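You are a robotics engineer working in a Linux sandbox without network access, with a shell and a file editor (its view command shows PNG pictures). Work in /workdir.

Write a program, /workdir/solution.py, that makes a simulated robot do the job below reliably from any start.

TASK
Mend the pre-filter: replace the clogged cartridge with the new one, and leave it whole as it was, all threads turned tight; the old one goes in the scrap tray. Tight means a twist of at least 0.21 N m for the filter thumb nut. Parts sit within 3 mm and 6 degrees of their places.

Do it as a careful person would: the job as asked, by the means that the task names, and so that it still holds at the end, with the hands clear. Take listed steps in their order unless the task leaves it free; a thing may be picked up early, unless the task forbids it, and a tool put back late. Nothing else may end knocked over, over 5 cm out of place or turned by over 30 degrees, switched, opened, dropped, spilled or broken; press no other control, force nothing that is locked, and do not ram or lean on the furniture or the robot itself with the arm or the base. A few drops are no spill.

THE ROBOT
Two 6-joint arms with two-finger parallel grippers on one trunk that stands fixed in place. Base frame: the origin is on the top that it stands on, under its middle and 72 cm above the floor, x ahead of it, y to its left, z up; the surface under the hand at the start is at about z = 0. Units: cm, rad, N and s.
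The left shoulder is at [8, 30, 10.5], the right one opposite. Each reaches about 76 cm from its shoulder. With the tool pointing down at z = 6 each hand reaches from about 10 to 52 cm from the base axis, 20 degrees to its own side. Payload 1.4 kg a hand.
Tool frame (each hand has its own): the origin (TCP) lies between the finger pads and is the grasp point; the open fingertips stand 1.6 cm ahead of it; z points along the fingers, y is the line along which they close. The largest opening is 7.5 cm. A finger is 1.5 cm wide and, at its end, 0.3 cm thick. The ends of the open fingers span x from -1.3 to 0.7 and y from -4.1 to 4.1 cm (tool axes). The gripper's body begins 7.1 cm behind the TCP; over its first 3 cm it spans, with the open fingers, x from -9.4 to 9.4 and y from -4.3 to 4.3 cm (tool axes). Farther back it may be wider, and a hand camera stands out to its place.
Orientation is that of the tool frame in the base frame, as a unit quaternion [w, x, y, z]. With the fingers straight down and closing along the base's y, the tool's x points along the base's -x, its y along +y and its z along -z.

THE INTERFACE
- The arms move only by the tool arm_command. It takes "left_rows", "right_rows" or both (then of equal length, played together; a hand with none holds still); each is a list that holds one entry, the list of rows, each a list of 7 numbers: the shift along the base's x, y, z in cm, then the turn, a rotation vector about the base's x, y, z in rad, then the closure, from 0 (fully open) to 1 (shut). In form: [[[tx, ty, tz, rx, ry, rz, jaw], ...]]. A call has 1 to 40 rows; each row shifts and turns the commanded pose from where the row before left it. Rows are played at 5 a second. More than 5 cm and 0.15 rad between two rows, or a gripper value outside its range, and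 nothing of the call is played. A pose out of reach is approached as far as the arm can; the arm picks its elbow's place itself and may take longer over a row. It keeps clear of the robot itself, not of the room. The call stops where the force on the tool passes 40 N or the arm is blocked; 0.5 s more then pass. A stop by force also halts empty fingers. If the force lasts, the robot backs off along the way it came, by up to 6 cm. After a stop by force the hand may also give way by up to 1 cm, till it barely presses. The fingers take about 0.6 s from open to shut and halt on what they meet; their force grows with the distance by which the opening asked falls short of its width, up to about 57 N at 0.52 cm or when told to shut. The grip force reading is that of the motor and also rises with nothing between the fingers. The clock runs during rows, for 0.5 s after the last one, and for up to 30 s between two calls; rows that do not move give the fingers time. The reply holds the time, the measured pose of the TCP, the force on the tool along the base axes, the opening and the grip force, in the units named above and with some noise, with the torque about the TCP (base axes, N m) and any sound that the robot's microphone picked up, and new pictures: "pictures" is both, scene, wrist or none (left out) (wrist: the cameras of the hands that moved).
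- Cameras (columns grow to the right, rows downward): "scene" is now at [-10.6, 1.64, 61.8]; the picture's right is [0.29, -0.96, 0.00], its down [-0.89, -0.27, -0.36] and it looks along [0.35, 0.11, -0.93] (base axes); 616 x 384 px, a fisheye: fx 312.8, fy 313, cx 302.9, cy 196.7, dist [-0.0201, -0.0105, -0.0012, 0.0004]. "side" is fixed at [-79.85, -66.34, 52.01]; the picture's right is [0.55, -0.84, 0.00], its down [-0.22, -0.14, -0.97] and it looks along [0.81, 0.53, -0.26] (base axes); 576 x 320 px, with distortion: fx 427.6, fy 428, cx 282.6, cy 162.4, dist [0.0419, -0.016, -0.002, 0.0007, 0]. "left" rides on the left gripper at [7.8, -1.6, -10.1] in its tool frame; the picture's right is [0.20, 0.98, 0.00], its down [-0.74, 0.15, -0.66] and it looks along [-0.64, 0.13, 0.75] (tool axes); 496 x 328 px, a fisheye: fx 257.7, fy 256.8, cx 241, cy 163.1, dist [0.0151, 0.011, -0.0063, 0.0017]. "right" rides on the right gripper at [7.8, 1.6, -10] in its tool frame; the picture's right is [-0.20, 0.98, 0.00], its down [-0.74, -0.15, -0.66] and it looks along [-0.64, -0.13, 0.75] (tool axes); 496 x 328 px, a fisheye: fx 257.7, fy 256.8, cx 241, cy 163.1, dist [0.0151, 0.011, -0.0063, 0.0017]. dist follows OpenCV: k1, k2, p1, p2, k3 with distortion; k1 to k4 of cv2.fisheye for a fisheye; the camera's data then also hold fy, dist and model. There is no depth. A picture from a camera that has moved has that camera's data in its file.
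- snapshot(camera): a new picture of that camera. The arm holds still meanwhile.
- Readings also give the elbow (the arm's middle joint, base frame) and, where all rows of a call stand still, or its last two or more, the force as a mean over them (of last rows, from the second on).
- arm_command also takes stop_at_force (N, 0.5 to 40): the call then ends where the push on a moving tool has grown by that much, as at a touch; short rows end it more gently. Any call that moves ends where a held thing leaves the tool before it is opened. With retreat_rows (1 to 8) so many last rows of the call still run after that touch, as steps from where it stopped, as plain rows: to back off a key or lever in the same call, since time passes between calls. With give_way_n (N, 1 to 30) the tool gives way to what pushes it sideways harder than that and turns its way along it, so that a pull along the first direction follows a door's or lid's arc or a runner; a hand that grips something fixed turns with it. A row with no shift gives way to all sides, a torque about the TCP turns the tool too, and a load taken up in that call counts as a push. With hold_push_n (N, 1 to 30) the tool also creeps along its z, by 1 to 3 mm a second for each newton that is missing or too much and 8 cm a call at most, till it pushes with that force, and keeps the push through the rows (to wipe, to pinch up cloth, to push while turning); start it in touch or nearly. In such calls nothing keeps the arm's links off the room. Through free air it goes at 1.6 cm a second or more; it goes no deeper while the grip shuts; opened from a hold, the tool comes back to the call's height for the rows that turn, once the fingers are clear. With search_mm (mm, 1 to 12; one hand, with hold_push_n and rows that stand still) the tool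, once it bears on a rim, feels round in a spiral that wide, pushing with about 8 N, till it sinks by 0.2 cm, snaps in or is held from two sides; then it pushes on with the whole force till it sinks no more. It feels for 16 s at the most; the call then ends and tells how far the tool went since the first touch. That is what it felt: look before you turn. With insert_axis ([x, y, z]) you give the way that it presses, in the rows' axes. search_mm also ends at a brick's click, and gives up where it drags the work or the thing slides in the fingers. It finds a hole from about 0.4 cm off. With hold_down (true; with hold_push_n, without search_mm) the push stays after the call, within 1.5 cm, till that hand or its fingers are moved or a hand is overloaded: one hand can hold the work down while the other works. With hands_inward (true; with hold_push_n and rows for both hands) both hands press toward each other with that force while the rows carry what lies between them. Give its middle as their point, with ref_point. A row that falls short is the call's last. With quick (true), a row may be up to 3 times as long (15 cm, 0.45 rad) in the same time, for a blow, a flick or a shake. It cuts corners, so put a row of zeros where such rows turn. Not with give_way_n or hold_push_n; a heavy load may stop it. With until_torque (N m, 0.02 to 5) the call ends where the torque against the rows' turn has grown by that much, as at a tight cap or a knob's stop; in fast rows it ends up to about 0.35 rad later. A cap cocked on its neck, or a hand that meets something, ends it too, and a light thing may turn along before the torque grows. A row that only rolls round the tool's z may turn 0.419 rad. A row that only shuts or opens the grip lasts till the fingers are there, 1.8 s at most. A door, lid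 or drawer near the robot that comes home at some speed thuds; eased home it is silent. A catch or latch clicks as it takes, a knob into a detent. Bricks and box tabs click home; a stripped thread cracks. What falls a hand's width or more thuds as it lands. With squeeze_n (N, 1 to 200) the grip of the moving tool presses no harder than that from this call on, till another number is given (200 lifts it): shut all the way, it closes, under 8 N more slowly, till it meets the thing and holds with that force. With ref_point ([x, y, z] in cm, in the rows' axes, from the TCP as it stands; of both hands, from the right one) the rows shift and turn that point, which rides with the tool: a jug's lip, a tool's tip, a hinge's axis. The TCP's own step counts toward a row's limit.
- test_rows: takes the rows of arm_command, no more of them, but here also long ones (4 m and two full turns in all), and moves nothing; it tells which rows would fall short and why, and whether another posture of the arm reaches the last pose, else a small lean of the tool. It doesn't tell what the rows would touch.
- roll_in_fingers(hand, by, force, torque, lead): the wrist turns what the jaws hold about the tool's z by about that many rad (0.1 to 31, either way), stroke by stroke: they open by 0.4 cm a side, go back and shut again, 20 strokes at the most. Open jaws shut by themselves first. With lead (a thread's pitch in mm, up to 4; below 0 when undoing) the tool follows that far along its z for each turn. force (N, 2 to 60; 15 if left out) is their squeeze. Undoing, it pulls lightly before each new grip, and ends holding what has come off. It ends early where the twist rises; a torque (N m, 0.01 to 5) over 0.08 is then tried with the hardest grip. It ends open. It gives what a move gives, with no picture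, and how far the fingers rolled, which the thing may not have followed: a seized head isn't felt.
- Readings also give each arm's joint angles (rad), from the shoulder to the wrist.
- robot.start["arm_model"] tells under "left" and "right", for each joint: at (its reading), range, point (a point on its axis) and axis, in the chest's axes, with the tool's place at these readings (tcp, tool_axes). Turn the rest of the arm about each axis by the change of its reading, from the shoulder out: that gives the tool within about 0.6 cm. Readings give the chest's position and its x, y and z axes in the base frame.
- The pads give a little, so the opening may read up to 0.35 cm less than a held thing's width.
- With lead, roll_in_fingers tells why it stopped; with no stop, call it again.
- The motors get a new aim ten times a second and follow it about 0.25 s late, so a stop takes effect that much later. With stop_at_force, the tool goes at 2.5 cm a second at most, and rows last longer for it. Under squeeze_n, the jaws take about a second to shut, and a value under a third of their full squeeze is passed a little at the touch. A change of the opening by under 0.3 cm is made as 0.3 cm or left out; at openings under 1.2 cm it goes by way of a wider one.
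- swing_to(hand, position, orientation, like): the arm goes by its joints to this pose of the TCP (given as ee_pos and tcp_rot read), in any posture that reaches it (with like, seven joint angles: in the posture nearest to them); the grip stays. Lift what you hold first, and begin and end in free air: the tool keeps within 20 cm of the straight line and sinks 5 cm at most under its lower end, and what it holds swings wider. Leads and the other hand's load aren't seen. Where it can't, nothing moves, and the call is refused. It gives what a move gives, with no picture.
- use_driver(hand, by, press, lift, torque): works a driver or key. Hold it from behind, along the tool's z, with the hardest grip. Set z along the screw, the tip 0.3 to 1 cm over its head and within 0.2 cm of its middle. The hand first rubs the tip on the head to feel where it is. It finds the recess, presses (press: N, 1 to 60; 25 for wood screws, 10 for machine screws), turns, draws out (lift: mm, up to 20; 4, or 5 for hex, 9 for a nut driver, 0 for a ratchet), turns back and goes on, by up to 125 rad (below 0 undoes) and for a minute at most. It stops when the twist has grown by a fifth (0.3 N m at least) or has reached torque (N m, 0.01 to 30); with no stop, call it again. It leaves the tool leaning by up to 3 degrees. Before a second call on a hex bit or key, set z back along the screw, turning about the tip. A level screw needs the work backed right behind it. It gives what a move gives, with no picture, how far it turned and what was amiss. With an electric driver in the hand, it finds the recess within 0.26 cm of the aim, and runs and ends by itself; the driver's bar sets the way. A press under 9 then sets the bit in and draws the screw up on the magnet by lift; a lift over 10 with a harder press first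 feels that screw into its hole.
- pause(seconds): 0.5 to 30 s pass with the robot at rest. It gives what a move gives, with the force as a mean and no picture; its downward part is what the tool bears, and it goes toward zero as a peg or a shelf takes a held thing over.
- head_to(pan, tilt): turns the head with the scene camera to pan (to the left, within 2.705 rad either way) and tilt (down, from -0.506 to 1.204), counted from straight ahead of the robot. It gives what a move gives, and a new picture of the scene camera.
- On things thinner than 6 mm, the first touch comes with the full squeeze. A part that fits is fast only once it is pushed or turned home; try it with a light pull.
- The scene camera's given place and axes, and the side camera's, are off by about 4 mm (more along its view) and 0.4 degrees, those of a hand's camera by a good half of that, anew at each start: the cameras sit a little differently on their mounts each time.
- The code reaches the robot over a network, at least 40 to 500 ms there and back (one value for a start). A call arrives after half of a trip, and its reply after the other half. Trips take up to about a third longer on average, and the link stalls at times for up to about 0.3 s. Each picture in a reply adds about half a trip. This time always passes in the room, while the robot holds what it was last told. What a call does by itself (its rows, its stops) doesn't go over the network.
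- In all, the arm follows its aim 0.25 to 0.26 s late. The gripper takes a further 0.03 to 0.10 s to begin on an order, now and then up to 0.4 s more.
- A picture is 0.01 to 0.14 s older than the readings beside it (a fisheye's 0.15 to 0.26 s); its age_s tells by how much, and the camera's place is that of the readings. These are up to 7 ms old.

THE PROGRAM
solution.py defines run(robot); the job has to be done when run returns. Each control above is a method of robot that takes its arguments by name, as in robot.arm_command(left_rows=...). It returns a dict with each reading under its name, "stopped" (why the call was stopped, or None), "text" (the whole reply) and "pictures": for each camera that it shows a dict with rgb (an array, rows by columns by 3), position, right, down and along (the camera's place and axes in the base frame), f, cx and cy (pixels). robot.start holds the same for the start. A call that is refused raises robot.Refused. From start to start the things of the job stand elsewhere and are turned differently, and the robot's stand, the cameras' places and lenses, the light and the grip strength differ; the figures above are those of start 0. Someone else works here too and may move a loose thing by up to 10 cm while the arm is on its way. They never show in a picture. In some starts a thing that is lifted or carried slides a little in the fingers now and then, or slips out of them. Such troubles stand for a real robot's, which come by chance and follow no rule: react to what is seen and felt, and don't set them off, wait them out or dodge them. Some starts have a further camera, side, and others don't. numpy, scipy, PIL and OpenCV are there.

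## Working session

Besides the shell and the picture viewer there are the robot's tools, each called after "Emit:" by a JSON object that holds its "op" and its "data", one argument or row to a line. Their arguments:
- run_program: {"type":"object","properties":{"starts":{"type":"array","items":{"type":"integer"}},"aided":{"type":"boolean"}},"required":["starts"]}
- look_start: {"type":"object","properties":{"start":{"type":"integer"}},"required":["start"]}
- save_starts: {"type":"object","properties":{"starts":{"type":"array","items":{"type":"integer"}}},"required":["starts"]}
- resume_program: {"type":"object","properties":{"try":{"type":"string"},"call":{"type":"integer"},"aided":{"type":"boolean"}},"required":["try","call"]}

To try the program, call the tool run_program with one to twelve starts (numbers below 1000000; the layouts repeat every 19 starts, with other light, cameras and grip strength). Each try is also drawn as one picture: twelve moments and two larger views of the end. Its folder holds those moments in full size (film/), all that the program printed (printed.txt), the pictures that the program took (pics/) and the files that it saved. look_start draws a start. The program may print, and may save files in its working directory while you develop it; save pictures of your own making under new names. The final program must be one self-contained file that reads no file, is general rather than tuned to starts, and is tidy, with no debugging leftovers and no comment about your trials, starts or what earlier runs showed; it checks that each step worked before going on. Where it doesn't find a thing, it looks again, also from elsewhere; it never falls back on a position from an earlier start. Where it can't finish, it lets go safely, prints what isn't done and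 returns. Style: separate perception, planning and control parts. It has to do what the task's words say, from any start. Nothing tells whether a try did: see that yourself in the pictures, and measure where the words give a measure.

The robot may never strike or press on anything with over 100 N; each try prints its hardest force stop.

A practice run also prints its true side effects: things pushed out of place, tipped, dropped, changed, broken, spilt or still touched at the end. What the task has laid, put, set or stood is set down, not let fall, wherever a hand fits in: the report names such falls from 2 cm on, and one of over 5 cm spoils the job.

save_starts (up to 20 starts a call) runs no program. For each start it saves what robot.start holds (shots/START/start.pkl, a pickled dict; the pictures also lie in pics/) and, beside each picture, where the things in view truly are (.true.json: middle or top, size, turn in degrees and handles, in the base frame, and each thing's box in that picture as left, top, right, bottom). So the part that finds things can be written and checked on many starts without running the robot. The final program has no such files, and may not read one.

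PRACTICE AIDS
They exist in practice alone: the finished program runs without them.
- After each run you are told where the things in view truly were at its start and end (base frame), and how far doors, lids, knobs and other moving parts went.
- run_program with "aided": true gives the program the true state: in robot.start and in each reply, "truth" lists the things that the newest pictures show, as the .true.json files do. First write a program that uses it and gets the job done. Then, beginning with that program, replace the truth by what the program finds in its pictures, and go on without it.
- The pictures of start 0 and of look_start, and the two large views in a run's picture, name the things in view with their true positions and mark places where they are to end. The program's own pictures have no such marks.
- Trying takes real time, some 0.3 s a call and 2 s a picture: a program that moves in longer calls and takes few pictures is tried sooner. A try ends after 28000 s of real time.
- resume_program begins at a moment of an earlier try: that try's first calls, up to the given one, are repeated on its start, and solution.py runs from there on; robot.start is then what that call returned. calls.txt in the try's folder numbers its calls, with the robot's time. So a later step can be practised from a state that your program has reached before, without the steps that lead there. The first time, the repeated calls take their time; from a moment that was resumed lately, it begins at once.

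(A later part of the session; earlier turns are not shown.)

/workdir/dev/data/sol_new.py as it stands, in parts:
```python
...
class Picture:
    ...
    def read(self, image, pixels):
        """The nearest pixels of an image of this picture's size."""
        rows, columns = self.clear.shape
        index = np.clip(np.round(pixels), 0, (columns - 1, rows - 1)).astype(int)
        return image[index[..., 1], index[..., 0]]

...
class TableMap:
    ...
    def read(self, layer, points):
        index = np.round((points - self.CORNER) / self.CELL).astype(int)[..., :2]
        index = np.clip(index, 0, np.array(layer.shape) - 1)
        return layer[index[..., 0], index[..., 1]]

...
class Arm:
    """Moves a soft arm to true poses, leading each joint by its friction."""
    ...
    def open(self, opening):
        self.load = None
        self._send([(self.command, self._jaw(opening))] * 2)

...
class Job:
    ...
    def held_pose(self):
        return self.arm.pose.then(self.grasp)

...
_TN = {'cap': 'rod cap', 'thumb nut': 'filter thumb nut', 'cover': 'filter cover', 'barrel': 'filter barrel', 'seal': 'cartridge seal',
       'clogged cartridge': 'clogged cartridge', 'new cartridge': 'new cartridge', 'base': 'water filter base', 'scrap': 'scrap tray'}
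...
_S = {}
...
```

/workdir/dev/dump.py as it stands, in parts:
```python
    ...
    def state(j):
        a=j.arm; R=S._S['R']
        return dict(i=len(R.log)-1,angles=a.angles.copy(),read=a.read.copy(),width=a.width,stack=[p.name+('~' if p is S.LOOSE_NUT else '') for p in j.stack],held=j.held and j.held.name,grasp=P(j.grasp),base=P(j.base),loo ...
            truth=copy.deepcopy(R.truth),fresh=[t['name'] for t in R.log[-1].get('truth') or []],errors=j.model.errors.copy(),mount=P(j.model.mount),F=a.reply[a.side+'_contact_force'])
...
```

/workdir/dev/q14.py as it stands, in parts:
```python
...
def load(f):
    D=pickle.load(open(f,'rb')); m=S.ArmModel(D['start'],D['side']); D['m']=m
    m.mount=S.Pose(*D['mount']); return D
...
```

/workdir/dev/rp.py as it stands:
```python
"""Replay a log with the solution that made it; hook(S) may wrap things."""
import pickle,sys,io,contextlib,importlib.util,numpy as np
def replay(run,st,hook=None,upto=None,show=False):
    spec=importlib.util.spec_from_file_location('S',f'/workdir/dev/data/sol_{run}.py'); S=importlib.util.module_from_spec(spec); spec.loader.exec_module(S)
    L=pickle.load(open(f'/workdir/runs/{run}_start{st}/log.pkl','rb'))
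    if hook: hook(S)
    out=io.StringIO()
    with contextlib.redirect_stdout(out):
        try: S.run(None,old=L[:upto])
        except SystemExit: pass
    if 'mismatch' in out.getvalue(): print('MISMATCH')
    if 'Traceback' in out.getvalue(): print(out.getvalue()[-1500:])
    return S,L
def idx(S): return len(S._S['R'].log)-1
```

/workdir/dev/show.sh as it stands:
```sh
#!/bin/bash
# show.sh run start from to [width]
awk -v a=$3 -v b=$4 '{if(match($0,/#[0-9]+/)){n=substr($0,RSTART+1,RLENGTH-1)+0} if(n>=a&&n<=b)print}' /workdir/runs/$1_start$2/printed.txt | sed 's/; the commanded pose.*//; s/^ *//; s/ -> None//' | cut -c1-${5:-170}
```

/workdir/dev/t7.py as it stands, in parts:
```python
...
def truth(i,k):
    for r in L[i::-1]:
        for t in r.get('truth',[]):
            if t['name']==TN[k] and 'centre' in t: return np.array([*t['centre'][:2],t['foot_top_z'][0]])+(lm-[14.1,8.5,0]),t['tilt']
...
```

```bash
cd /workdir; grep -H '^!!' runs/017_start*/printed.txt; echo; dev/show.sh 017 20 350 400 200 | grep -v test_rows
```

```text
runs/017_start20/printed.txt:!! #380 t=695.2 TROUBLE the part slipped out of the fingers
runs/017_start24/printed.txt:!! #380 t=734.9 TROUBLE the cover does not reach its seat
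runs/017_start26/printed.txt:!! #281 t=462.1 TROUBLE the fingers missed the new cartridge
runs/017_start30/printed.txt:!! #391 t=663.0 TROUBLE the cover does not reach its seat
runs/017_start35/printed.txt:!! #325 t=595.3 TROUBLE something is in the way of the barrel
runs/017_start35/printed.txt:!! #415 t=762.2 TROUBLE the part slipped out of the fingers
runs/017_start35/printed.txt:!! #429 t=782.6 TROUBLE the part slipped out of the fingers

#351 fit r2.5 d [ 0.09 -0.18 -0.01] s0.70 n98
#351 t=646.6 locate_filter  [ 19.44 -18.07   0.  ] true [ 19.3 -18.1   0. ]
#354 t=650.8 feel [ 19.52 -18.    16.32] 0.74 1.00 -> False moved [-0.09  0.35 -7.64] F [1.8, 1.1, 1.3] w 5.68
#355 peck level 7.3 off [-0.3   0.26] drift [-0.31  0.25] F [2.7, 1.9, 1.5] w 5.68
#355 t=652.9 trim [ 19.52 -18.    15.58] err [-0.4  -0.02  0.29] F 1.5 bias [-2.22  4.32 -5.07  1.23 -3.48 -4.66]
#356 peck level -0.5 off [0.82 4.  ] drift [0.18 0.52] F [1.8, 0.7, 10.3] w 5.68
held fit d [-0.25 -0.2  -0.1 ] turn [-0.01 -0.25  0.  ] s0.82 n99
#358 t=658.2 measure_grasp 0.03 [ 0.38 -0.02  2.35] w 5.68 vs truth(rel) [-0.48  0.79  0.26] mm tilt 0
#359 peck level -0.3 off [ 0.6  -0.24] drift [0.24 0.21] F [1.9, 0.5, 7.8] w 5.68
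#360 peck level -6.9 off [-0.72  0.51] drift [0.34 0.48] F [2.1, 1.7, 1.6] w 5.68
#363 t=668.4 feel [ 19.45 -18.03  14.13] 2.66 1.20 -> True moved [ -0.06   0.57 -16.66] F [-0.3, 1.3, 9.9] w 5.68
#366 t=672.8 feel [ 19.68 -17.83  12.87] 1.39 1.20 -> True moved [-2.52 -1.09 -6.84] F [1.2, 1.4, 13.1] w 5.68
#366 t=672.8 slide_down  rest 2.1 off [-1.2   0.07]
#369 t=676.5 release  ['new', 'sea', 'bar', 'cov'] [ 19.46 -39.26   0.37]
== #370 t=676.5 mount thumb nut
#372 fit r2.5 d [ 0.04 -0.01 -0.03] s0.89 n35
#372 t=684.8 locate_part thumb nut [ 11.04 -54.5    0.04] vs truth(rel) [-1.65 -4.4   0.41] mm tilt 0
grip thumb nut pitch 0.10 turn 0.00 from [ 11.04 -54.5    0.04] to [ 19.41 -18.07  11.7 ]
#377 t=690.3 settle [ 11.04 -54.5    1.89] 0.12 err [-1.04 -0.3  -0.31]
#378 t=692.3 shut 30.00 w 2.74
#379 t=694.3 arm_command stopped in row 7 (right hand): the held thing left the tool
!! #380 t=695.2 TROUBLE the part slipped out of the fingers
== #381 t=695.2 recover 
#382 t=697.6 recover  ['new', 'sea', 'bar', 'cov'] {'cap': array([10.35, -4.31,  0.12]), 'clo': array([ 19.46, -39.26,   0.37]), 'thu': array([ 10.9 , -54.23,   0.  ])}
== #383 t=697.6 mount thumb nut
#385 fit r2.5 d [ 0.01 -0.16  0.  ] s0.88 n35
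#385 t=702.8 locate_part thumb nut [ 10.91 -54.39   0.  ] vs truth(rel) [-1.99 -4.24  0.05] mm tilt 0
grip thumb nut pitch 0.10 turn 0.00 from [ 10.91 -54.39   0.  ] to [ 19.41 -18.07  11.7 ]
#389 t=707.5 settle [ 10.91 -54.39   1.85] 0.12 err [-0.62  0.33  0.06]
#390 t=709.4 shut 30.00 w 2.74
#391 t=711.7 pick thumb nut ([ 19.41 -18.07  11.7 ] 2.20) [0.16 0.01 1.84] w 2.74
#394 fit r2.5 d [-0.06 -0.14  0.25] s0.65 n114
#394 t=719.2 locate_filter  [ 19.39 -18.09   0.  ] true [ 19.3 -18.1   0. ]
#397 t=723.3 feel [ 19.37 -18.1   15.75] 0.10 1.00 -> False moved [ 0.96  0.37 -1.57] F [0.9, 0.4, 1.1] w 2.74
#398 peck level 6.8 off [0.37 0.31] drift [0.47 0.24] F [2.2, 1.1, 1.3] w 2.74
#398 t=725.4 trim [ 19.37 -18.1   15.65] err [ 0.19  0.5  -0.19] F 1.3 bias [-1.31 -5.85 -0.23 -2.53 -2.27 -2.35]
#399 peck level -0.7 off [0.46 3.56] drift [-0.13 -0.01] F [1.9, 0.4, 9.1] w 2.74
held fit d [ 0.77 -0.27 -0.07] turn [0.06 0.46 0.  ] s0.85 n43
```

```bash
cd /workdir; dev/show.sh 017 24 355 392 200 | grep -v test_rows; echo ------; dev/show.sh 017 30 366 400 200 | grep -v test_rows
```

```text
#357 t=698.0 feel [11.87  2.17 13.2 ] 1.77 1.20 -> True moved [-2.48  0.78 -4.74] F [-0.9, -1.0, 14.9] w 5.67
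#360 t=702.8 feel [11.38  2.08 13.12] 1.69 1.20 -> True moved [ 0.62  1.53 -7.64] F [-0.8, -1.7, 12.2] w 5.67
#363 t=707.5 feel [11.73  1.58 12.76] 1.33 1.20 -> True moved [-1.65  6.21 -3.76] F [-1.7, -2.1, 13.3] w 5.67
#365 t=710.9 feel [11.52  2.66 12.78] 1.36 1.20 -> True moved [ 0.83 -2.9  -0.16] F [0.0, -3.9, 5.5] w 5.63
#368 t=715.5 feel [11.68  1.83 13.17] 1.74 1.20 -> True moved [-0.79  3.81 -4.71] F [-1.0, -2.7, 14.2] w 5.63
#370 t=718.9 feel [11.57  2.42 13.1 ] 1.67 1.20 -> True moved [ 0.39 -0.58 -3.22] F [-1.0, -3.4, 4.9] w 5.63
#373 t=723.5 feel [11.87  2.17 13.18] 1.75 1.20 -> True moved [-2.45  0.96 -4.95] F [-0.5, -2.3, 13.8] w 5.63
#375 t=726.9 feel [11.38  2.08 13.08] 1.65 1.20 -> True moved [ 0.12  1.12 -3.04] F [2.3, -1.6, 9.9] w 5.63
#378 t=731.3 feel [11.73  1.58 13.18] 1.75 1.20 -> True moved [-2.09  5.88 -4.83] F [-0.3, -1.2, 14.7] w 5.63
#380 t=734.9 feel [11.52  2.66 13.09] 1.67 1.20 -> True moved [ 0.89 -3.04 -3.15] F [-1.5, -3.8, 4.9] w 5.63
!! #380 t=734.9 TROUBLE the cover does not reach its seat
== #381 t=734.9 recover 
#383 t=738.1 snapshot  taken
#390 t=752.0 feel [30.97 32.    3.93] 3.60 0.40 -> True moved [ -0.53   1.85 -16.52] F [0.6, 0.6, 6.6] w 5.63
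------
#368 t=628.9 feel [18.83  1.75 13.11] 1.77 1.20 -> True moved [-1.89 -1.45 -4.48] F [-1.1, -1.3, 13.4] w 5.5
#371 t=633.4 feel [18.37  1.54 13.07] 1.73 1.20 -> True moved [ 0.92 -0.58 -3.49] F [1.5, -0.1, 11.5] w 5.5
#374 t=638.0 feel [18.82  1.14 13.12] 1.78 1.20 -> True moved [-2.58  3.06 -4.63] F [-0.5, -0.5, 13.3] w 5.5
#377 t=642.6 feel [18.38  2.15 13.05] 1.71 1.20 -> True moved [ 2.14 -4.76 -6.49] F [0.7, -2.9, 7.1] w 5.5
#380 t=647.0 feel [18.72  1.37 12.8 ] 1.47 1.20 -> True moved [-1.18  1.57 -4.18] F [-0.1, 0.1, 11.0] w 5.5
#382 t=650.2 feel [18.48  1.92 12.79] 1.44 1.20 -> True moved [ 0.82 -2.8  -0.94] F [0.7, -2.1, 4.3] w 5.5
#384 t=652.9 feel [18.83  1.75 13.09] 1.75 1.20 -> True moved [-1.98 -1.85 -3.83] F [0.3, -3.0, 7.4] w 5.5
#386 t=655.7 feel [18.37  1.54 13.11] 1.77 1.20 -> True moved [ 0.59 -0.31 -4.09] F [1.8, -1.7, 6.1] w 5.5
#389 t=659.9 feel [18.82  1.14 13.1 ] 1.76 1.20 -> True moved [-2.77  3.36 -7.51] F [-0.9, -2.5, 10.9] w 5.5
#391 t=663.0 feel [18.38  2.15 12.75] 1.41 1.20 -> True moved [ 2.17 -4.72 -0.63] F [0.5, -3.9, 5.3] w 5.5
!! #391 t=663.0 TROUBLE the cover does not reach its seat
== #392 t=663.0 recover 
#394 t=666.0 snapshot  taken
```

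```bash
cd /workdir; dev/show.sh 017 24 322 357 220 | grep -v test_rows; echo ------; dev/show.sh 017 30 338 368 220 | grep -v test_rows
```

```text
#323 peck level -6.1 off [-0.2  -0.44] drift [-0.67 -0.48] F [0.0, 0.0, 4.5] w 5.42
#324 t=640.6 feel [11.38  2.2   8.8 ] 0.30 1.20 -> False moved [-0.73  0.47  0.62] F [1.3, 0.7, 7.2] w 5.42
#324 t=640.6 slide_down  rest -1.4 off [-0.61 -0.01]
#327 t=644.6 release  ['new', 'sea', 'bar'] [ 20.69 -17.99   0.  ]
== #328 t=644.6 mount cover
#330 fit r2.5 d [ 0.07 -0.06 -0.01] s0.96 n72
#330 t=651.8 locate_part cover [30.98 32.13 -0.09] vs truth(rel) [ 0.83  2.83 -0.89] mm tilt 0
grip cover pitch 0.10 turn 0.00 from [30.98 32.13 -0.09] to [11.4   2.15  9.6 ]
#335 t=657.7 settle [30.98 32.13  2.31] 0.12 err [-0.25  1.13  0.03]
#336 t=659.7 shut 30.00 w 5.67
#337 t=662.1 pick cover ([11.4   2.15  9.6 ] 4.30) [ 0.24 -0.02  2.4 ] w 5.67
#340 fit r2.5 d [ 0.11 -0.07 -0.1 ] s0.86 n66
#340 t=669.3 locate_filter  [11.47  2.14  0.  ] true [11.4  2.6  0. ]
#343 t=673.7 feel [11.47  2.14 16.31] 0.74 1.00 -> False moved [ 0.07  0.71 -6.97] F [-0.2, -3.1, 2.0] w 5.67
#344 peck level 8.0 off [ 0.43 -2.49] drift [ 0.34 -2.35] F [1.3, -2.6, 1.6] w 5.67
#344 t=675.9 trim [11.47  2.14 15.57] err [-2.24 -0.79  0.96] F 1.6 bias [-2.55 -6.44  5.94 -7.44 -6.27 -0.25]
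#345 peck level -0.8 off [0.49 1.81] drift [-0.03 -1.59] F [1.9, -2.8, 6.4] w 5.67
held fit d [-0.37  0.05  0.05] turn [-0.12 -0.19 -0.  ] s0.91 n100
#347 t=681.5 measure_grasp 0.03 [ 0.27 -0.01  2.31] w 5.67 vs truth(rel) [ 0.7   1.15 -0.25] mm tilt 0
#348 peck level -8.2 off [-1.61  0.16] drift [-1.6 -1.3] F [1.9, -2.9, 1.2] w 5.67
#350 t=687.5 feel [11.62  2.12 14.09] 2.66 1.20 -> True moved [ -1.5    0.5  -12.88] F [0.8, -2.1, 5.2] w 5.67
#352 t=690.5 feel [11.68  1.83 13.2 ] 1.77 1.20 -> True moved [-2.12  3.26 -4.11] F [1.9, -2.2, 8.7] w 5.67
#354 t=693.5 feel [11.57  2.42 13.19] 1.76 1.20 -> True moved [-1.09 -0.53 -3.92] F [0.4, -3.0, 5.1] w 5.67
#357 t=698.0 feel [11.87  2.17 13.2 ] 1.77 1.20 -> True moved [-2.48  0.78 -4.74] F [-0.9, -1.0, 14.9] w 5.67
------
#339 t=578.3 release  ['new', 'sea', 'bar'] [ 25.47 -28.31   0.42]
== #340 t=578.3 mount cover
#342 fit r2.5 d [-0.01  0.08  0.02] s0.95 n74
#342 t=586.1 locate_part cover [26.57 44.5   0.26] vs truth(rel) [-1.58  2.27  2.56] mm tilt 0
grip cover pitch 0.20 turn 0.00 from [26.57 44.5   0.26] to [18.63  1.37  9.6 ]
#346 t=590.9 settle [26.57 44.5   2.66] 0.12 err [-0.85 -0.4  -0.03]
#347 t=592.8 shut 30.00 w 5.51
#348 t=595.0 pick cover ([18.63  1.37  9.6 ] 4.30) [ 0.35 -0.    2.18] w 5.51
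#351 fit r2.5 d [ 0.07 -0.06 -0.03] s0.89 n74
#351 t=602.4 locate_filter  [18.67  1.37  0.  ] true [18.5  1.8  0. ]
#354 t=606.4 feel [18.64  1.44 16.11] 0.74 1.00 -> False moved [ 1.24  0.8  -7.04] F [0.6, -2.5, 1.1] w 5.51
#355 peck level 6.8 off [-0.82  0.53] drift [-0.92  0.63] F [1.8, -1.7, 0.6] w 5.51
#355 t=608.5 trim [18.64  1.44 15.37] err [ 0.21  1.1  -0.18] F 0.6 bias [  0.45   3.34 -10.47   1.52  -1.34  -2.79]
#356 peck level 0.5 off [1.74 2.73] drift [ 1.3  -0.76] F [2.4, -1.7, 6.8] w 5.51
held fit d [0.86 0.31 0.23] turn [ 0.06 -0.33 -0.  ] s0.92 n97
#358 t=613.9 measure_grasp 0.03 [0.27 0.03 2.23] w 5.51 vs truth(rel) [-0.94  0.53 -0.1 ] mm tilt 0
#359 peck level -6.7 off [-0.71  0.33] drift [ 0.77 -0.24] F [2.3, -1.9, 2.2] w 5.51
#361 t=619.2 feel [18.6   1.64 14.  ] 2.66 1.20 -> True moved [ -0.09  -0.88 -12.8 ] F [2.0, -2.6, 3.8] w 5.51
#363 t=622.0 feel [18.72  1.37 13.12] 1.78 1.20 -> True moved [-1.52  1.18 -3.92] F [0.8, -0.9, 7.9] w 5.5
#365 t=624.9 feel [18.48  1.92 13.13] 1.79 1.20 -> True moved [ 0.01 -2.54 -4.16] F [1.8, -2.8, 4.1] w 5.5
#368 t=628.9 feel [18.83  1.75 13.11] 1.77 1.20 -> True moved [-1.89 -1.45 -4.48] F [-1.1, -1.3, 13.4] w 5.5
```

```bash
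cd /workdir; dev/show.sh 017 35 305 345 220 | grep -v test_rows; echo ------; dev/show.sh 017 35 405 445 220 | grep -v test_rows; echo -----;  dev/show.sh 017 26 250 295 220 | grep -v test_rows
```

```text
#307 t=566.3 settle [24.77 14.82  5.89] 0.12 err [ 0.01  0.68 -0.92]
#308 t=568.1 shut 50.00 w 5.46
#309 t=570.5 pick barrel ([17.36  2.05  3.  ] 10.90) [ 1.5  -0.01  5.81] w 5.46
held fit d [ 1.    0.04 -0.1 ] turn [-0.51 -0.18  0.  ] s0.28 n150
#310 t=571.4 measure_grasp 0.10 [ 1.41 -0.01  5.84] w 5.46 vs truth(rel) [ 2.62  0.08 -1.62] mm tilt 0
#313 fit r2.5 d [-0.01 -0.2   0.02] s0.78 n72
#313 t=577.1 locate_filter  [17.33  1.96  0.  ] true [17.3  2.4  0. ]
#325 t=595.3 feel [17.25  2.01 19.91] 9.70 1.00 -> True moved [ -1.27  -0.07 -90.1 ] F [1.5, -1.3, 8.9] w 5.41
!! #325 t=595.3 TROUBLE something is in the way of the barrel
== #326 t=595.3 recover 
#328 t=600.7 snapshot  taken
#332 t=608.7 feel [25.37 14.29  7.61] 3.60 0.40 -> True moved [-0.07 -0.14 -3.38] F [1.4, -1.1, 7.7] w 5.41
#335 t=612.5 release  ['new', 'sea'] [25.45 14.3   0.  ]
#335 t=612.5 recover  ['new', 'sea'] {'cap': array([32.73, 25.69, -0.02]), 'thu': array([30.29, 36.09, -0.02]), 'cov': array([26.88, 45.66,  0.01]), 'clo': array([ 22.91, -23.88,   0.  ]), 'bar': array([25.45, 14.3 ,  0.
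== #336 t=612.5 mount barrel
#338 fit r2.5 d [-0.32  0.   -0.18] s0.90 n166
#338 t=616.8 locate_part barrel [25.12 14.3  -0.18] vs truth(rel) [ 1.91  1.41 -1.8 ] mm tilt 0
grip barrel pitch 0.25 turn 0.00 from [25.12 14.3  -0.18] to [17.33  1.96  3.  ]
#342 t=622.2 settle [25.12 14.3   5.87] 0.12 err [0.2  0.92 0.07]
#343 t=623.5 shut 50.00 w 5.39
#344 t=625.8 pick barrel ([17.33  1.96  3.  ] 10.90) [ 1.56 -0.02  5.83] w 5.39
held fit d [0.   0.13 0.25] turn [-0.6  -0.05 -0.  ] s0.25 n147
#345 t=626.7 measure_grasp 0.10 [ 1.56 -0.02  5.83] w 5.39 vs truth(rel) [ 2.32  1.08 -1.49] mm tilt 1
------
#405 t=746.0 release  ['new', 'sea', 'bar', 'cov'] [ 22.91 -23.88   0.  ]
== #406 t=746.0 mount thumb nut
#408 fit r2.5 d [ 0.06 -0.03  0.03] s0.90 n36
#408 t=752.8 locate_part thumb nut [30.35 36.06  0.02] vs truth(rel) [-1.63  3.59  0.16] mm tilt 0
grip thumb nut pitch 0.10 turn 0.00 from [30.35 36.06  0.02] to [17.42  1.91 11.7 ]
#412 t=757.6 settle [30.35 36.06  1.87] 0.12 err [-0.59 -0.47  0.16]
#413 t=759.3 shut 30.00 w 2.9
#414 t=761.3 arm_command stopped in row 6 (left hand): the held thing left the tool
!! #415 t=762.2 TROUBLE the part slipped out of the fingers
== #416 t=762.2 recover 
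#417 t=764.7 recover  ['new', 'sea', 'bar', 'cov'] {'cap': array([32.73, 25.69, -0.02]), 'clo': array([ 22.91, -23.88,   0.  ]), 'thu': array([30.23, 36.01,  0.  ])}
== #418 t=764.7 mount thumb nut
#420 fit r2.5 d [ 0.13 -0.05  0.01] s0.91 n36
#420 t=769.8 locate_part thumb nut [30.36 35.96  0.01] vs truth(rel) [-1.55  3.55  0.08] mm tilt 0
grip thumb nut pitch 0.10 turn 0.00 from [30.36 35.96  0.01] to [17.42  1.91 11.7 ]
#424 t=774.6 settle [30.36 35.96  1.86] 0.12 err [0.29 0.29 0.27]
#425 t=776.4 shut 30.00 w 2.9
#426 t=778.7 pick thumb nut ([17.42  1.91 11.7 ] 2.20) [0.21 0.   1.77] w 2.9
#428 t=781.7 arm_command stopped in row 5 (left hand): the held thing left the tool
!! #429 t=782.6 TROUBLE the part slipped out of the fingers
== #430 t=782.6 recover 
#431 t=784.9 recover  ['new', 'sea', 'bar', 'cov'] {'cap': array([32.73, 25.69, -0.02]), 'clo': array([ 22.91, -23.88,   0.  ]), 'thu': array([29.78, 35.87,  0.  ])}
== #432 t=784.9 mount thumb nut
#434 fit r2.5 d [ 0.5   1.24 -0.02] s0.92 n35
#434 t=789.0 locate_part thumb nut [30.28 37.1  -0.02] vs truth(rel) [-0.37  2.97 -0.22] mm tilt 0
grip thumb nut pitch 0.10 turn 0.00 from [30.28 37.1  -0.02] to [17.42  1.91 11.7 ]
#438 t=794.0 settle [30.28 37.1   1.83] 0.12 err [ 0.31 -0.08  0.37]
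#439 t=796.5 shut 30.00 w 0.0
#443 fit r2.5 d [-0.75 -0.76  0.  ] s0.00 n37
#443 fit r12.0 d [-2.86 -8.3   0.12] s0.79 n17
-----
#255 t=435.8 settle [16.67 19.62  5.33] 0.12 err [ 0.62 -1.49 -7.45]
#258 fit r2.5 d [-0.1  -0.01 -0.02] s0.82 n102
#258 t=441.0 locate_part new cartridge [16.57 19.6   0.66] vs truth(rel) [-0.29  1.34  1.62] mm tilt 0
grip new cartridge pitch 0.35 turn 0.00 from [16.57 19.6   0.66] to [18.3  -4.13  3.  ]
#268 t=449.0 settle [16.57 19.6   5.31] 0.12 err [ 0.59 -0.01 -7.09]
#271 fit r2.5 d [-0.04  0.02  0.03] s0.83 n102
#271 t=454.4 locate_part new cartridge [16.54 19.62  0.7 ] vs truth(rel) [-0.64  1.54  1.96] mm tilt 0
grip new cartridge pitch 0.35 turn 0.00 from [16.54 19.62  0.7 ] to [18.3  -4.13  3.  ]
#281 t=462.1 settle [16.54 19.62  5.35] 0.12 err [-0.24  0.2  -4.42]
!! #281 t=462.1 TROUBLE the fingers missed the new cartridge
== #282 t=462.1 recover 
#283 t=464.1 recover  [] {'new': array([16.54, 19.62,  0.7 ]), 'cap': array([ 30.35, -36.05,   0.08]), 'thu': array([ 26.79, -45.7 ,   0.09]), 'cov': array([ 22.07, -38.35,   0.07]), 'bar': array([  7.76, -48.92,   0.06]
== #284 t=464.1 mount new cartridge
#286 fit r2.5 d [-0.08 -0.01  0.  ] s0.72 n104
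#286 t=469.3 locate_part new cartridge [16.45 19.61  0.7 ] vs truth(rel) [-1.46  1.4   2.  ] mm tilt 0
grip new cartridge pitch 0.35 turn 0.00 from [16.45 19.61  0.7 ] to [18.3  -4.13  3.  ]
```

```bash
cd /workdir/dev; cat > q20.py <<'E'
import sys,numpy as np,os
from rp import *
run=sys.argv[1]
for st in sorted(int(d.split('start')[1]) for d in os.listdir('/workdir/runs') if d.startswith(run+'_')):
    out=[]
    def hook(S):
        sd=S.Job.slide_down; fe=S.Arm.feel; state={}
        def sd2(j):
            state['j']=j; state['l']=[]
            try: sd(j)
            finally:
                out.append((j.held.name,state['l'])); state.pop('j')
        def fe2(a,*x):
            r=fe(a,*x); j=state.get('j')
            if j:
                t=S._S['R'].truth.get(S._TN[j.held.name]); 
                state['l'].append(f"{j.held_pose.at[2]:.2f}{'*' if r else ''}({a.push:.0f})")
            return r
        S.Job.slide_down=sd2; S.Arm.feel=fe2
    replay(run,st,hook)
    print(st,' | '.join(n[:3]+' '+' '.join(l) for n,l in out),flush=True)
E
time python q20.py 017
```

```text
20 new 11.13*(10) 11.16*(9) 11.15*(8) 3.08*(9) | sea 9.01*(10) | bar 2.82(7) | cov 10.09*(10) 9.81*(13) | thu 11.67*(6) | cap 12.49*(8)
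23 new 11.09*(9) 3.06(11) | sea 11.06*(7) 11.06*(9) 8.95(7) | bar 2.84(7) | cov 10.42*(15) 10.44*(7) 10.44*(4) 10.40*(13) 10.47*(7) 10.40*(15) 9.59*(4) | thu 11.68*(7) | cap 12.52*(8)
24 new 11.09*(6) 3.05*(10) | sea 11.08*(8) 11.02*(10) 8.99*(9) | bar 2.86(7) | cov 10.47*(5) 10.46*(9) 10.47*(5) 10.39*(15) 10.03*(12) 10.06*(13) 10.44*(6) 10.37*(14) 10.45*(5) 10.35*(14) 10.45*(10) 10.37*(15) 10.45*(5) | cov 9.57*(5) | thu 11.68*(6) | cap 12.57*(6)
25 new 11.10*(10) 3.04*(10) | sea 9.04*(7) | bar 2.94(5) | cov 10.45*(6) 10.46*(7) 10.10*(11) 10.15*(11) 9.93*(9) | thu 11.69*(9) | cap 12.54*(8)
26 new 11.10*(7) 3.04*(11) | sea 11.06*(6) 11.02*(10) 9.02(7) | bar 2.82(6) | cov 10.50*(5) 9.62*(8) | thu 11.71*(5) | cap 12.52*(6)
29 new 11.11*(11) 11.11*(9) 3.04*(7) | sea 9.07*(6) | bar 2.88(5) | cov 10.42*(14) 10.43*(7) 10.44*(5) 9.67*(7) | thu 11.70*(5) | cap 12.55*(10)
30 new 11.16*(7) 11.15*(6) 3.09(8) | sea 9.03(5) | bar 2.82(7) | cov 10.48*(4) 10.49*(8) 10.47*(4) 10.43*(13) 10.48*(12) 10.41*(13) 10.17*(7) 10.14*(11) 10.45*(4) 10.47*(7) 10.46*(6) 10.11*(11) 10.45*(5) | cov 10.50*(4) 10.49*(7) 10.50*(4) 10.46*(8) 10.00(2) 9.59*(10) | thu 11.72(3) | cap 12.55*(4)
31 new 3.06*(9) | sea 11.07*(6) 11.06*(10) 9.02*(5) | bar 2.87(6) | cov 10.47*(5) 10.06*(12) 10.14*(10) 10.06*(13) 9.88*(10) | thu 11.72*(5) | cap 12.56*(7)
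32 new 11.14*(7) 3.04*(10) | sea 9.06*(9) | bar 2.90(8) | cov 10.48*(6) 10.39*(16) 9.65(5) | thu 11.70*(6) | cap 12.54*(5)
35 new 11.09*(6) 3.03*(9) | sea 11.08*(6) 11.06*(8) 8.97*(6) | bar 2.82(7) | cov 9.84(6) | thu 11.69*(4) | cap 12.51*(6)
36 new 11.10*(6) 3.04*(10) | sea 9.00*(7) | bar 2.80(7) | cov 10.50*(4) 10.49*(6) 9.59(4) | thu 11.71*(5) | cap 12.51*(6)
37 new 3.04*(11) | sea 8.96(8) | bar 2.89(8) | cov 10.46*(5) 9.96*(12) 9.92*(8) | thu 11.71*(6) | cap 12.51*(6)
real	3m22.775s
user	3m32.729s
sys	0m3.793s
```

```bash
cd /workdir/dev; ls ../runs | sed 's/_start.*//' | sort | uniq -c | tr '\n' ' '; cat > q21.py <<'E'
import pickle,glob,numpy as np,gc,sys
for d in sorted(glob.glob('/workdir/runs/*_start*')):
    try:
        if 'left the tool' not in open(d+'/printed.txt').read() and 'slipped' not in open(d+'/printed.txt').read(): continue
        L=pickle.load(open(d+'/log.pkl','rb'))
    except Exception as e: continue
    last={}
    for i,r in enumerate(L):
        if r.get('stopped') and 'left the tool' in r['stopped']:
            side='left' if 'left hand' in r['stopped'] else 'right'
            p=np.array(r[side+'_ee_pos'])
            # nearest thing afterwards
            aft={}
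            for r2 in L[i+1:i+12]:
                for x in r2.get('truth') or []:
                    if 'centre' in x and x['name'] not in aft: aft[x['name']]=x
            c=[(np.hypot(*(np.array(x['centre'][:2])-p[:2])),n,x['centre'],x['tilt']) for n,x in aft.items() if n not in('scrap tray','blue cartridge tray','water filter leaflet')]
            c.sort(key=lambda t:t[0])
            w=[q.get(side+'_grip_width') for q in L[i-2:i]]
            print(d.split('/')[-1],i,r['stopped'][:20],'tcp',p,'w',w,[(round(a,1),n,cc,t) for a,n,cc,t in c[:2]],flush=True)
    del L; gc.collect()
E
time python q21.py
```

```text
      1 002       3 003       1 004       2 005       3 006       2 007       2 008       1 009       1 010       1 011       1 012       3 013      12 014       9 015      12 016      12 017 Traceback (most recent call last):
  File "/workdir/dev/q21.py", line 17, in <module>
    c=[(np.hypot(*(np.array(x['centre'][:2])-p[:2])),n,x['centre'],x['tilt']) for n,x in aft.items() if n not in('scrap tray','blue cartridge tray','water filter leaflet')]
                                                                   ~^^^^^^^^
KeyError: 'tilt'

real	0m0.099s
user	0m0.149s
sys	0m0.016s
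```

```bash
cd /workdir/dev; sed -i "s/x\['tilt'\]/x.get('tilt')/" q21.py; time python q21.py
```

```text
005_start0 29 stopped in row 6 (le tcp [12.27  5.59 13.44] w [3.81, 3.81] [(np.float64(3.4), 'filter barrel', [14.1, 8.4, 6.6], 0), (np.float64(3.4), 'water filter base', [14.1, 8.5, 6.6], 0)]
005_start0 77 stopped in row 8 (le tcp [14.28  4.92 14.24] w [2.76, 3.76] [(np.float64(3.5), 'water filter base', [14.2, 8.4, 6.6], 0), (np.float64(3.5), 'filter thumb nut', [14.2, 8.4, 12.3], 0)]
005_start0 98 stopped in row 9 (le tcp [12.96  8.2  14.25] w [3.84, 3.84] [(np.float64(0.6), 'filter cover', [13.6, 8.1, 10.5], 2), (np.float64(0.6), 'filter thumb nut', [13.6, 8.1, 12.5], 2)]
005_start0 138 stopped in row 10 (l tcp [ 9.73  7.59 14.3 ] w [3.76, 3.76] [(np.float64(1.8), 'filter barrel', [11.3, 6.7, 6.6], 0), (np.float64(1.8), 'clogged cartridge', [11.3, 6.7, 6.0], 0)]
005_start2 81 stopped in row 10 (l tcp [18.59  8.15 13.93] w [3.85, 3.85] [(np.float64(2.0), 'filter barrel', [18.1, 10.1, 7.1], 9), (np.float64(2.0), 'clogged cartridge', [18.0, 10.1, 6.5], 9)]
005_start2 129 stopped in row 12 (l tcp [15.62  8.82 13.61] w [3.78, 3.77] [(np.float64(2.8), 'filter barrel', [17.8, 10.6, 6.6], 0), (np.float64(2.8), 'filter cover', [17.8, 10.6, 10.4], 0)]
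005_start2 137 stopped in row 3 (le tcp [16.76 10.42 13.86] w [3.77, 3.77] [(np.float64(1.1), 'filter barrel', [17.8, 10.6, 6.6], 0), (np.float64(1.1), 'clogged cartridge', [17.8, 10.6, 6.0], 0)]
007_start0 119 stopped in row 17 (l tcp [15.1   9.02  2.37] w [3.58, 3.58] [(np.float64(0.6), 'pink hanging peg', [15.7, 9.0, -35.4], 0), (np.float64(2.6), 'cartridge seal', [14.7, 11.6, 0.6], 180)]
014_start35 126 stopped in row 6 (le tcp [17.33  2.79 15.96] w [4.55, 2.88] [(np.float64(0.4), 'water filter base', [17.3, 2.4, 6.6], 0), (np.float64(0.4), 'filter barrel', [17.3, 2.4, 6.6], 0)]
015_start20 522 stopped in row 6 (ri tcp [  3.09 -53.65  16.91] w [5.66, None] [(np.float64(7.9), 'filter thumb nut', [10.8, -55.3, 0.6], 0), (np.float64(18.1), 'rod cap', [21.2, -52.9, 0.9], 0)]
015_start28 133 stopped in row 8 (le tcp [18.01 13.1  13.55] w [4.62, 2.86] [(np.float64(2.6), 'water filter base', [15.4, 13.5, 6.6], 0), (np.float64(2.6), 'filter thumb nut', [15.4, 13.5, 12.3], 0)]
015_start29 109 stopped in row 8 (le tcp [17.1  17.6  13.56] w [4.54, 2.74] [(np.float64(2.1), 'water filter base', [15.0, 17.7, 6.6], 0), (np.float64(2.1), 'filter barrel', [15.0, 17.7, 6.6], 0)]
015_start29 123 stopped in row 9 (le tcp [17.23 18.8  13.43] w [4.64, 2.91] [(np.float64(2.4), 'water filter base', [15.0, 17.8, 6.6], 0), (np.float64(2.4), 'filter cover', [15.0, 17.8, 10.4], 0)]
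015_start29 137 stopped in row 10 (l tcp [16.98 19.08 13.46] w [4.58, 2.91] [(np.float64(2.4), 'water filter base', [15.0, 17.7, 6.6], 0), (np.float64(2.4), 'filter barrel', [15.0, 17.7, 6.6], 0)]
015_start29 151 stopped in row 9 (le tcp [17.12 19.02 13.44] w [4.54, 2.82] [(np.float64(2.4), 'water filter base', [15.1, 17.7, 6.6], 0), (np.float64(2.4), 'filter thumb nut', [15.1, 17.7, 12.3], 0)]
015_start35 114 stopped in row 1 (le tcp [17.44  2.51 14.97] w [2.95, 3.01] [(np.float64(0.2), 'water filter base', [17.3, 2.4, 6.6], 0), (np.float64(0.2), 'filter barrel', [17.3, 2.4, 6.6], 0)]
015_start35 131 stopped in row 8 (le tcp [19.05  1.29 13.61] w [4.55, 2.82] [(np.float64(2.1), 'water filter base', [17.3, 2.4, 6.6], 0), (np.float64(2.1), 'filter barrel', [17.3, 2.4, 6.6], 0)]
016_start30 135 stopped in row 7 (le tcp [19.25  3.25 15.56] w [4.6, 2.9] [(np.float64(1.5), 'filter cover', [18.5, 1.9, 10.4], 0), (np.float64(1.6), 'water filter base', [18.5, 1.8, 6.6], 0)]
016_start30 377 stopped in row 5 (le tcp [25.56 42.32 14.96] w [5.45, None] [(np.float64(3.0), 'filter cover', [28.3, 43.5, 0.8], 0), (np.float64(5.4), 'grey mast tray', [26.5, 37.0, -38.6], 0)]
016_start31 439 stopped in row 8 (le tcp [26.24 43.46  4.91] w [4.59, 2.91] [(np.float64(0.7), 'filter thumb nut', [26.7, 42.9, 0.6], 0), (np.float64(3.5), 'grey mast tray', [26.5, 47.0, -38.6], 0)]
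017_start20 379 stopped in row 7 (ri tcp [ 11.56 -52.71   4.21] w [4.59, 2.74] [(np.float64(1.4), 'filter thumb nut', [11.0, -54.0, 0.6], 0), (np.float64(6.1), 'pink rinsing beaker', [17.5, -51.5, -35.5], 0)]
017_start35 414 stopped in row 6 (le tcp [30.09 35.96  3.88] w [4.6, 2.9] [(np.float64(0.3), 'filter thumb nut', [30.4, 36.1, 0.6], 0), (np.float64(10.6), 'rod cap', [32.6, 25.7, 0.9], 0)]
017_start35 428 stopped in row 5 (le tcp [29.88 35.71 15.86] w [2.9, None] [(np.float64(1.6), 'filter thumb nut', [30.2, 37.3, 0.6], 0), (np.float64(10.4), 'rod cap', [32.6, 25.7, 0.9], 0)]
real	0m0.597s
user	0m0.449s
sys	0m0.164s
```

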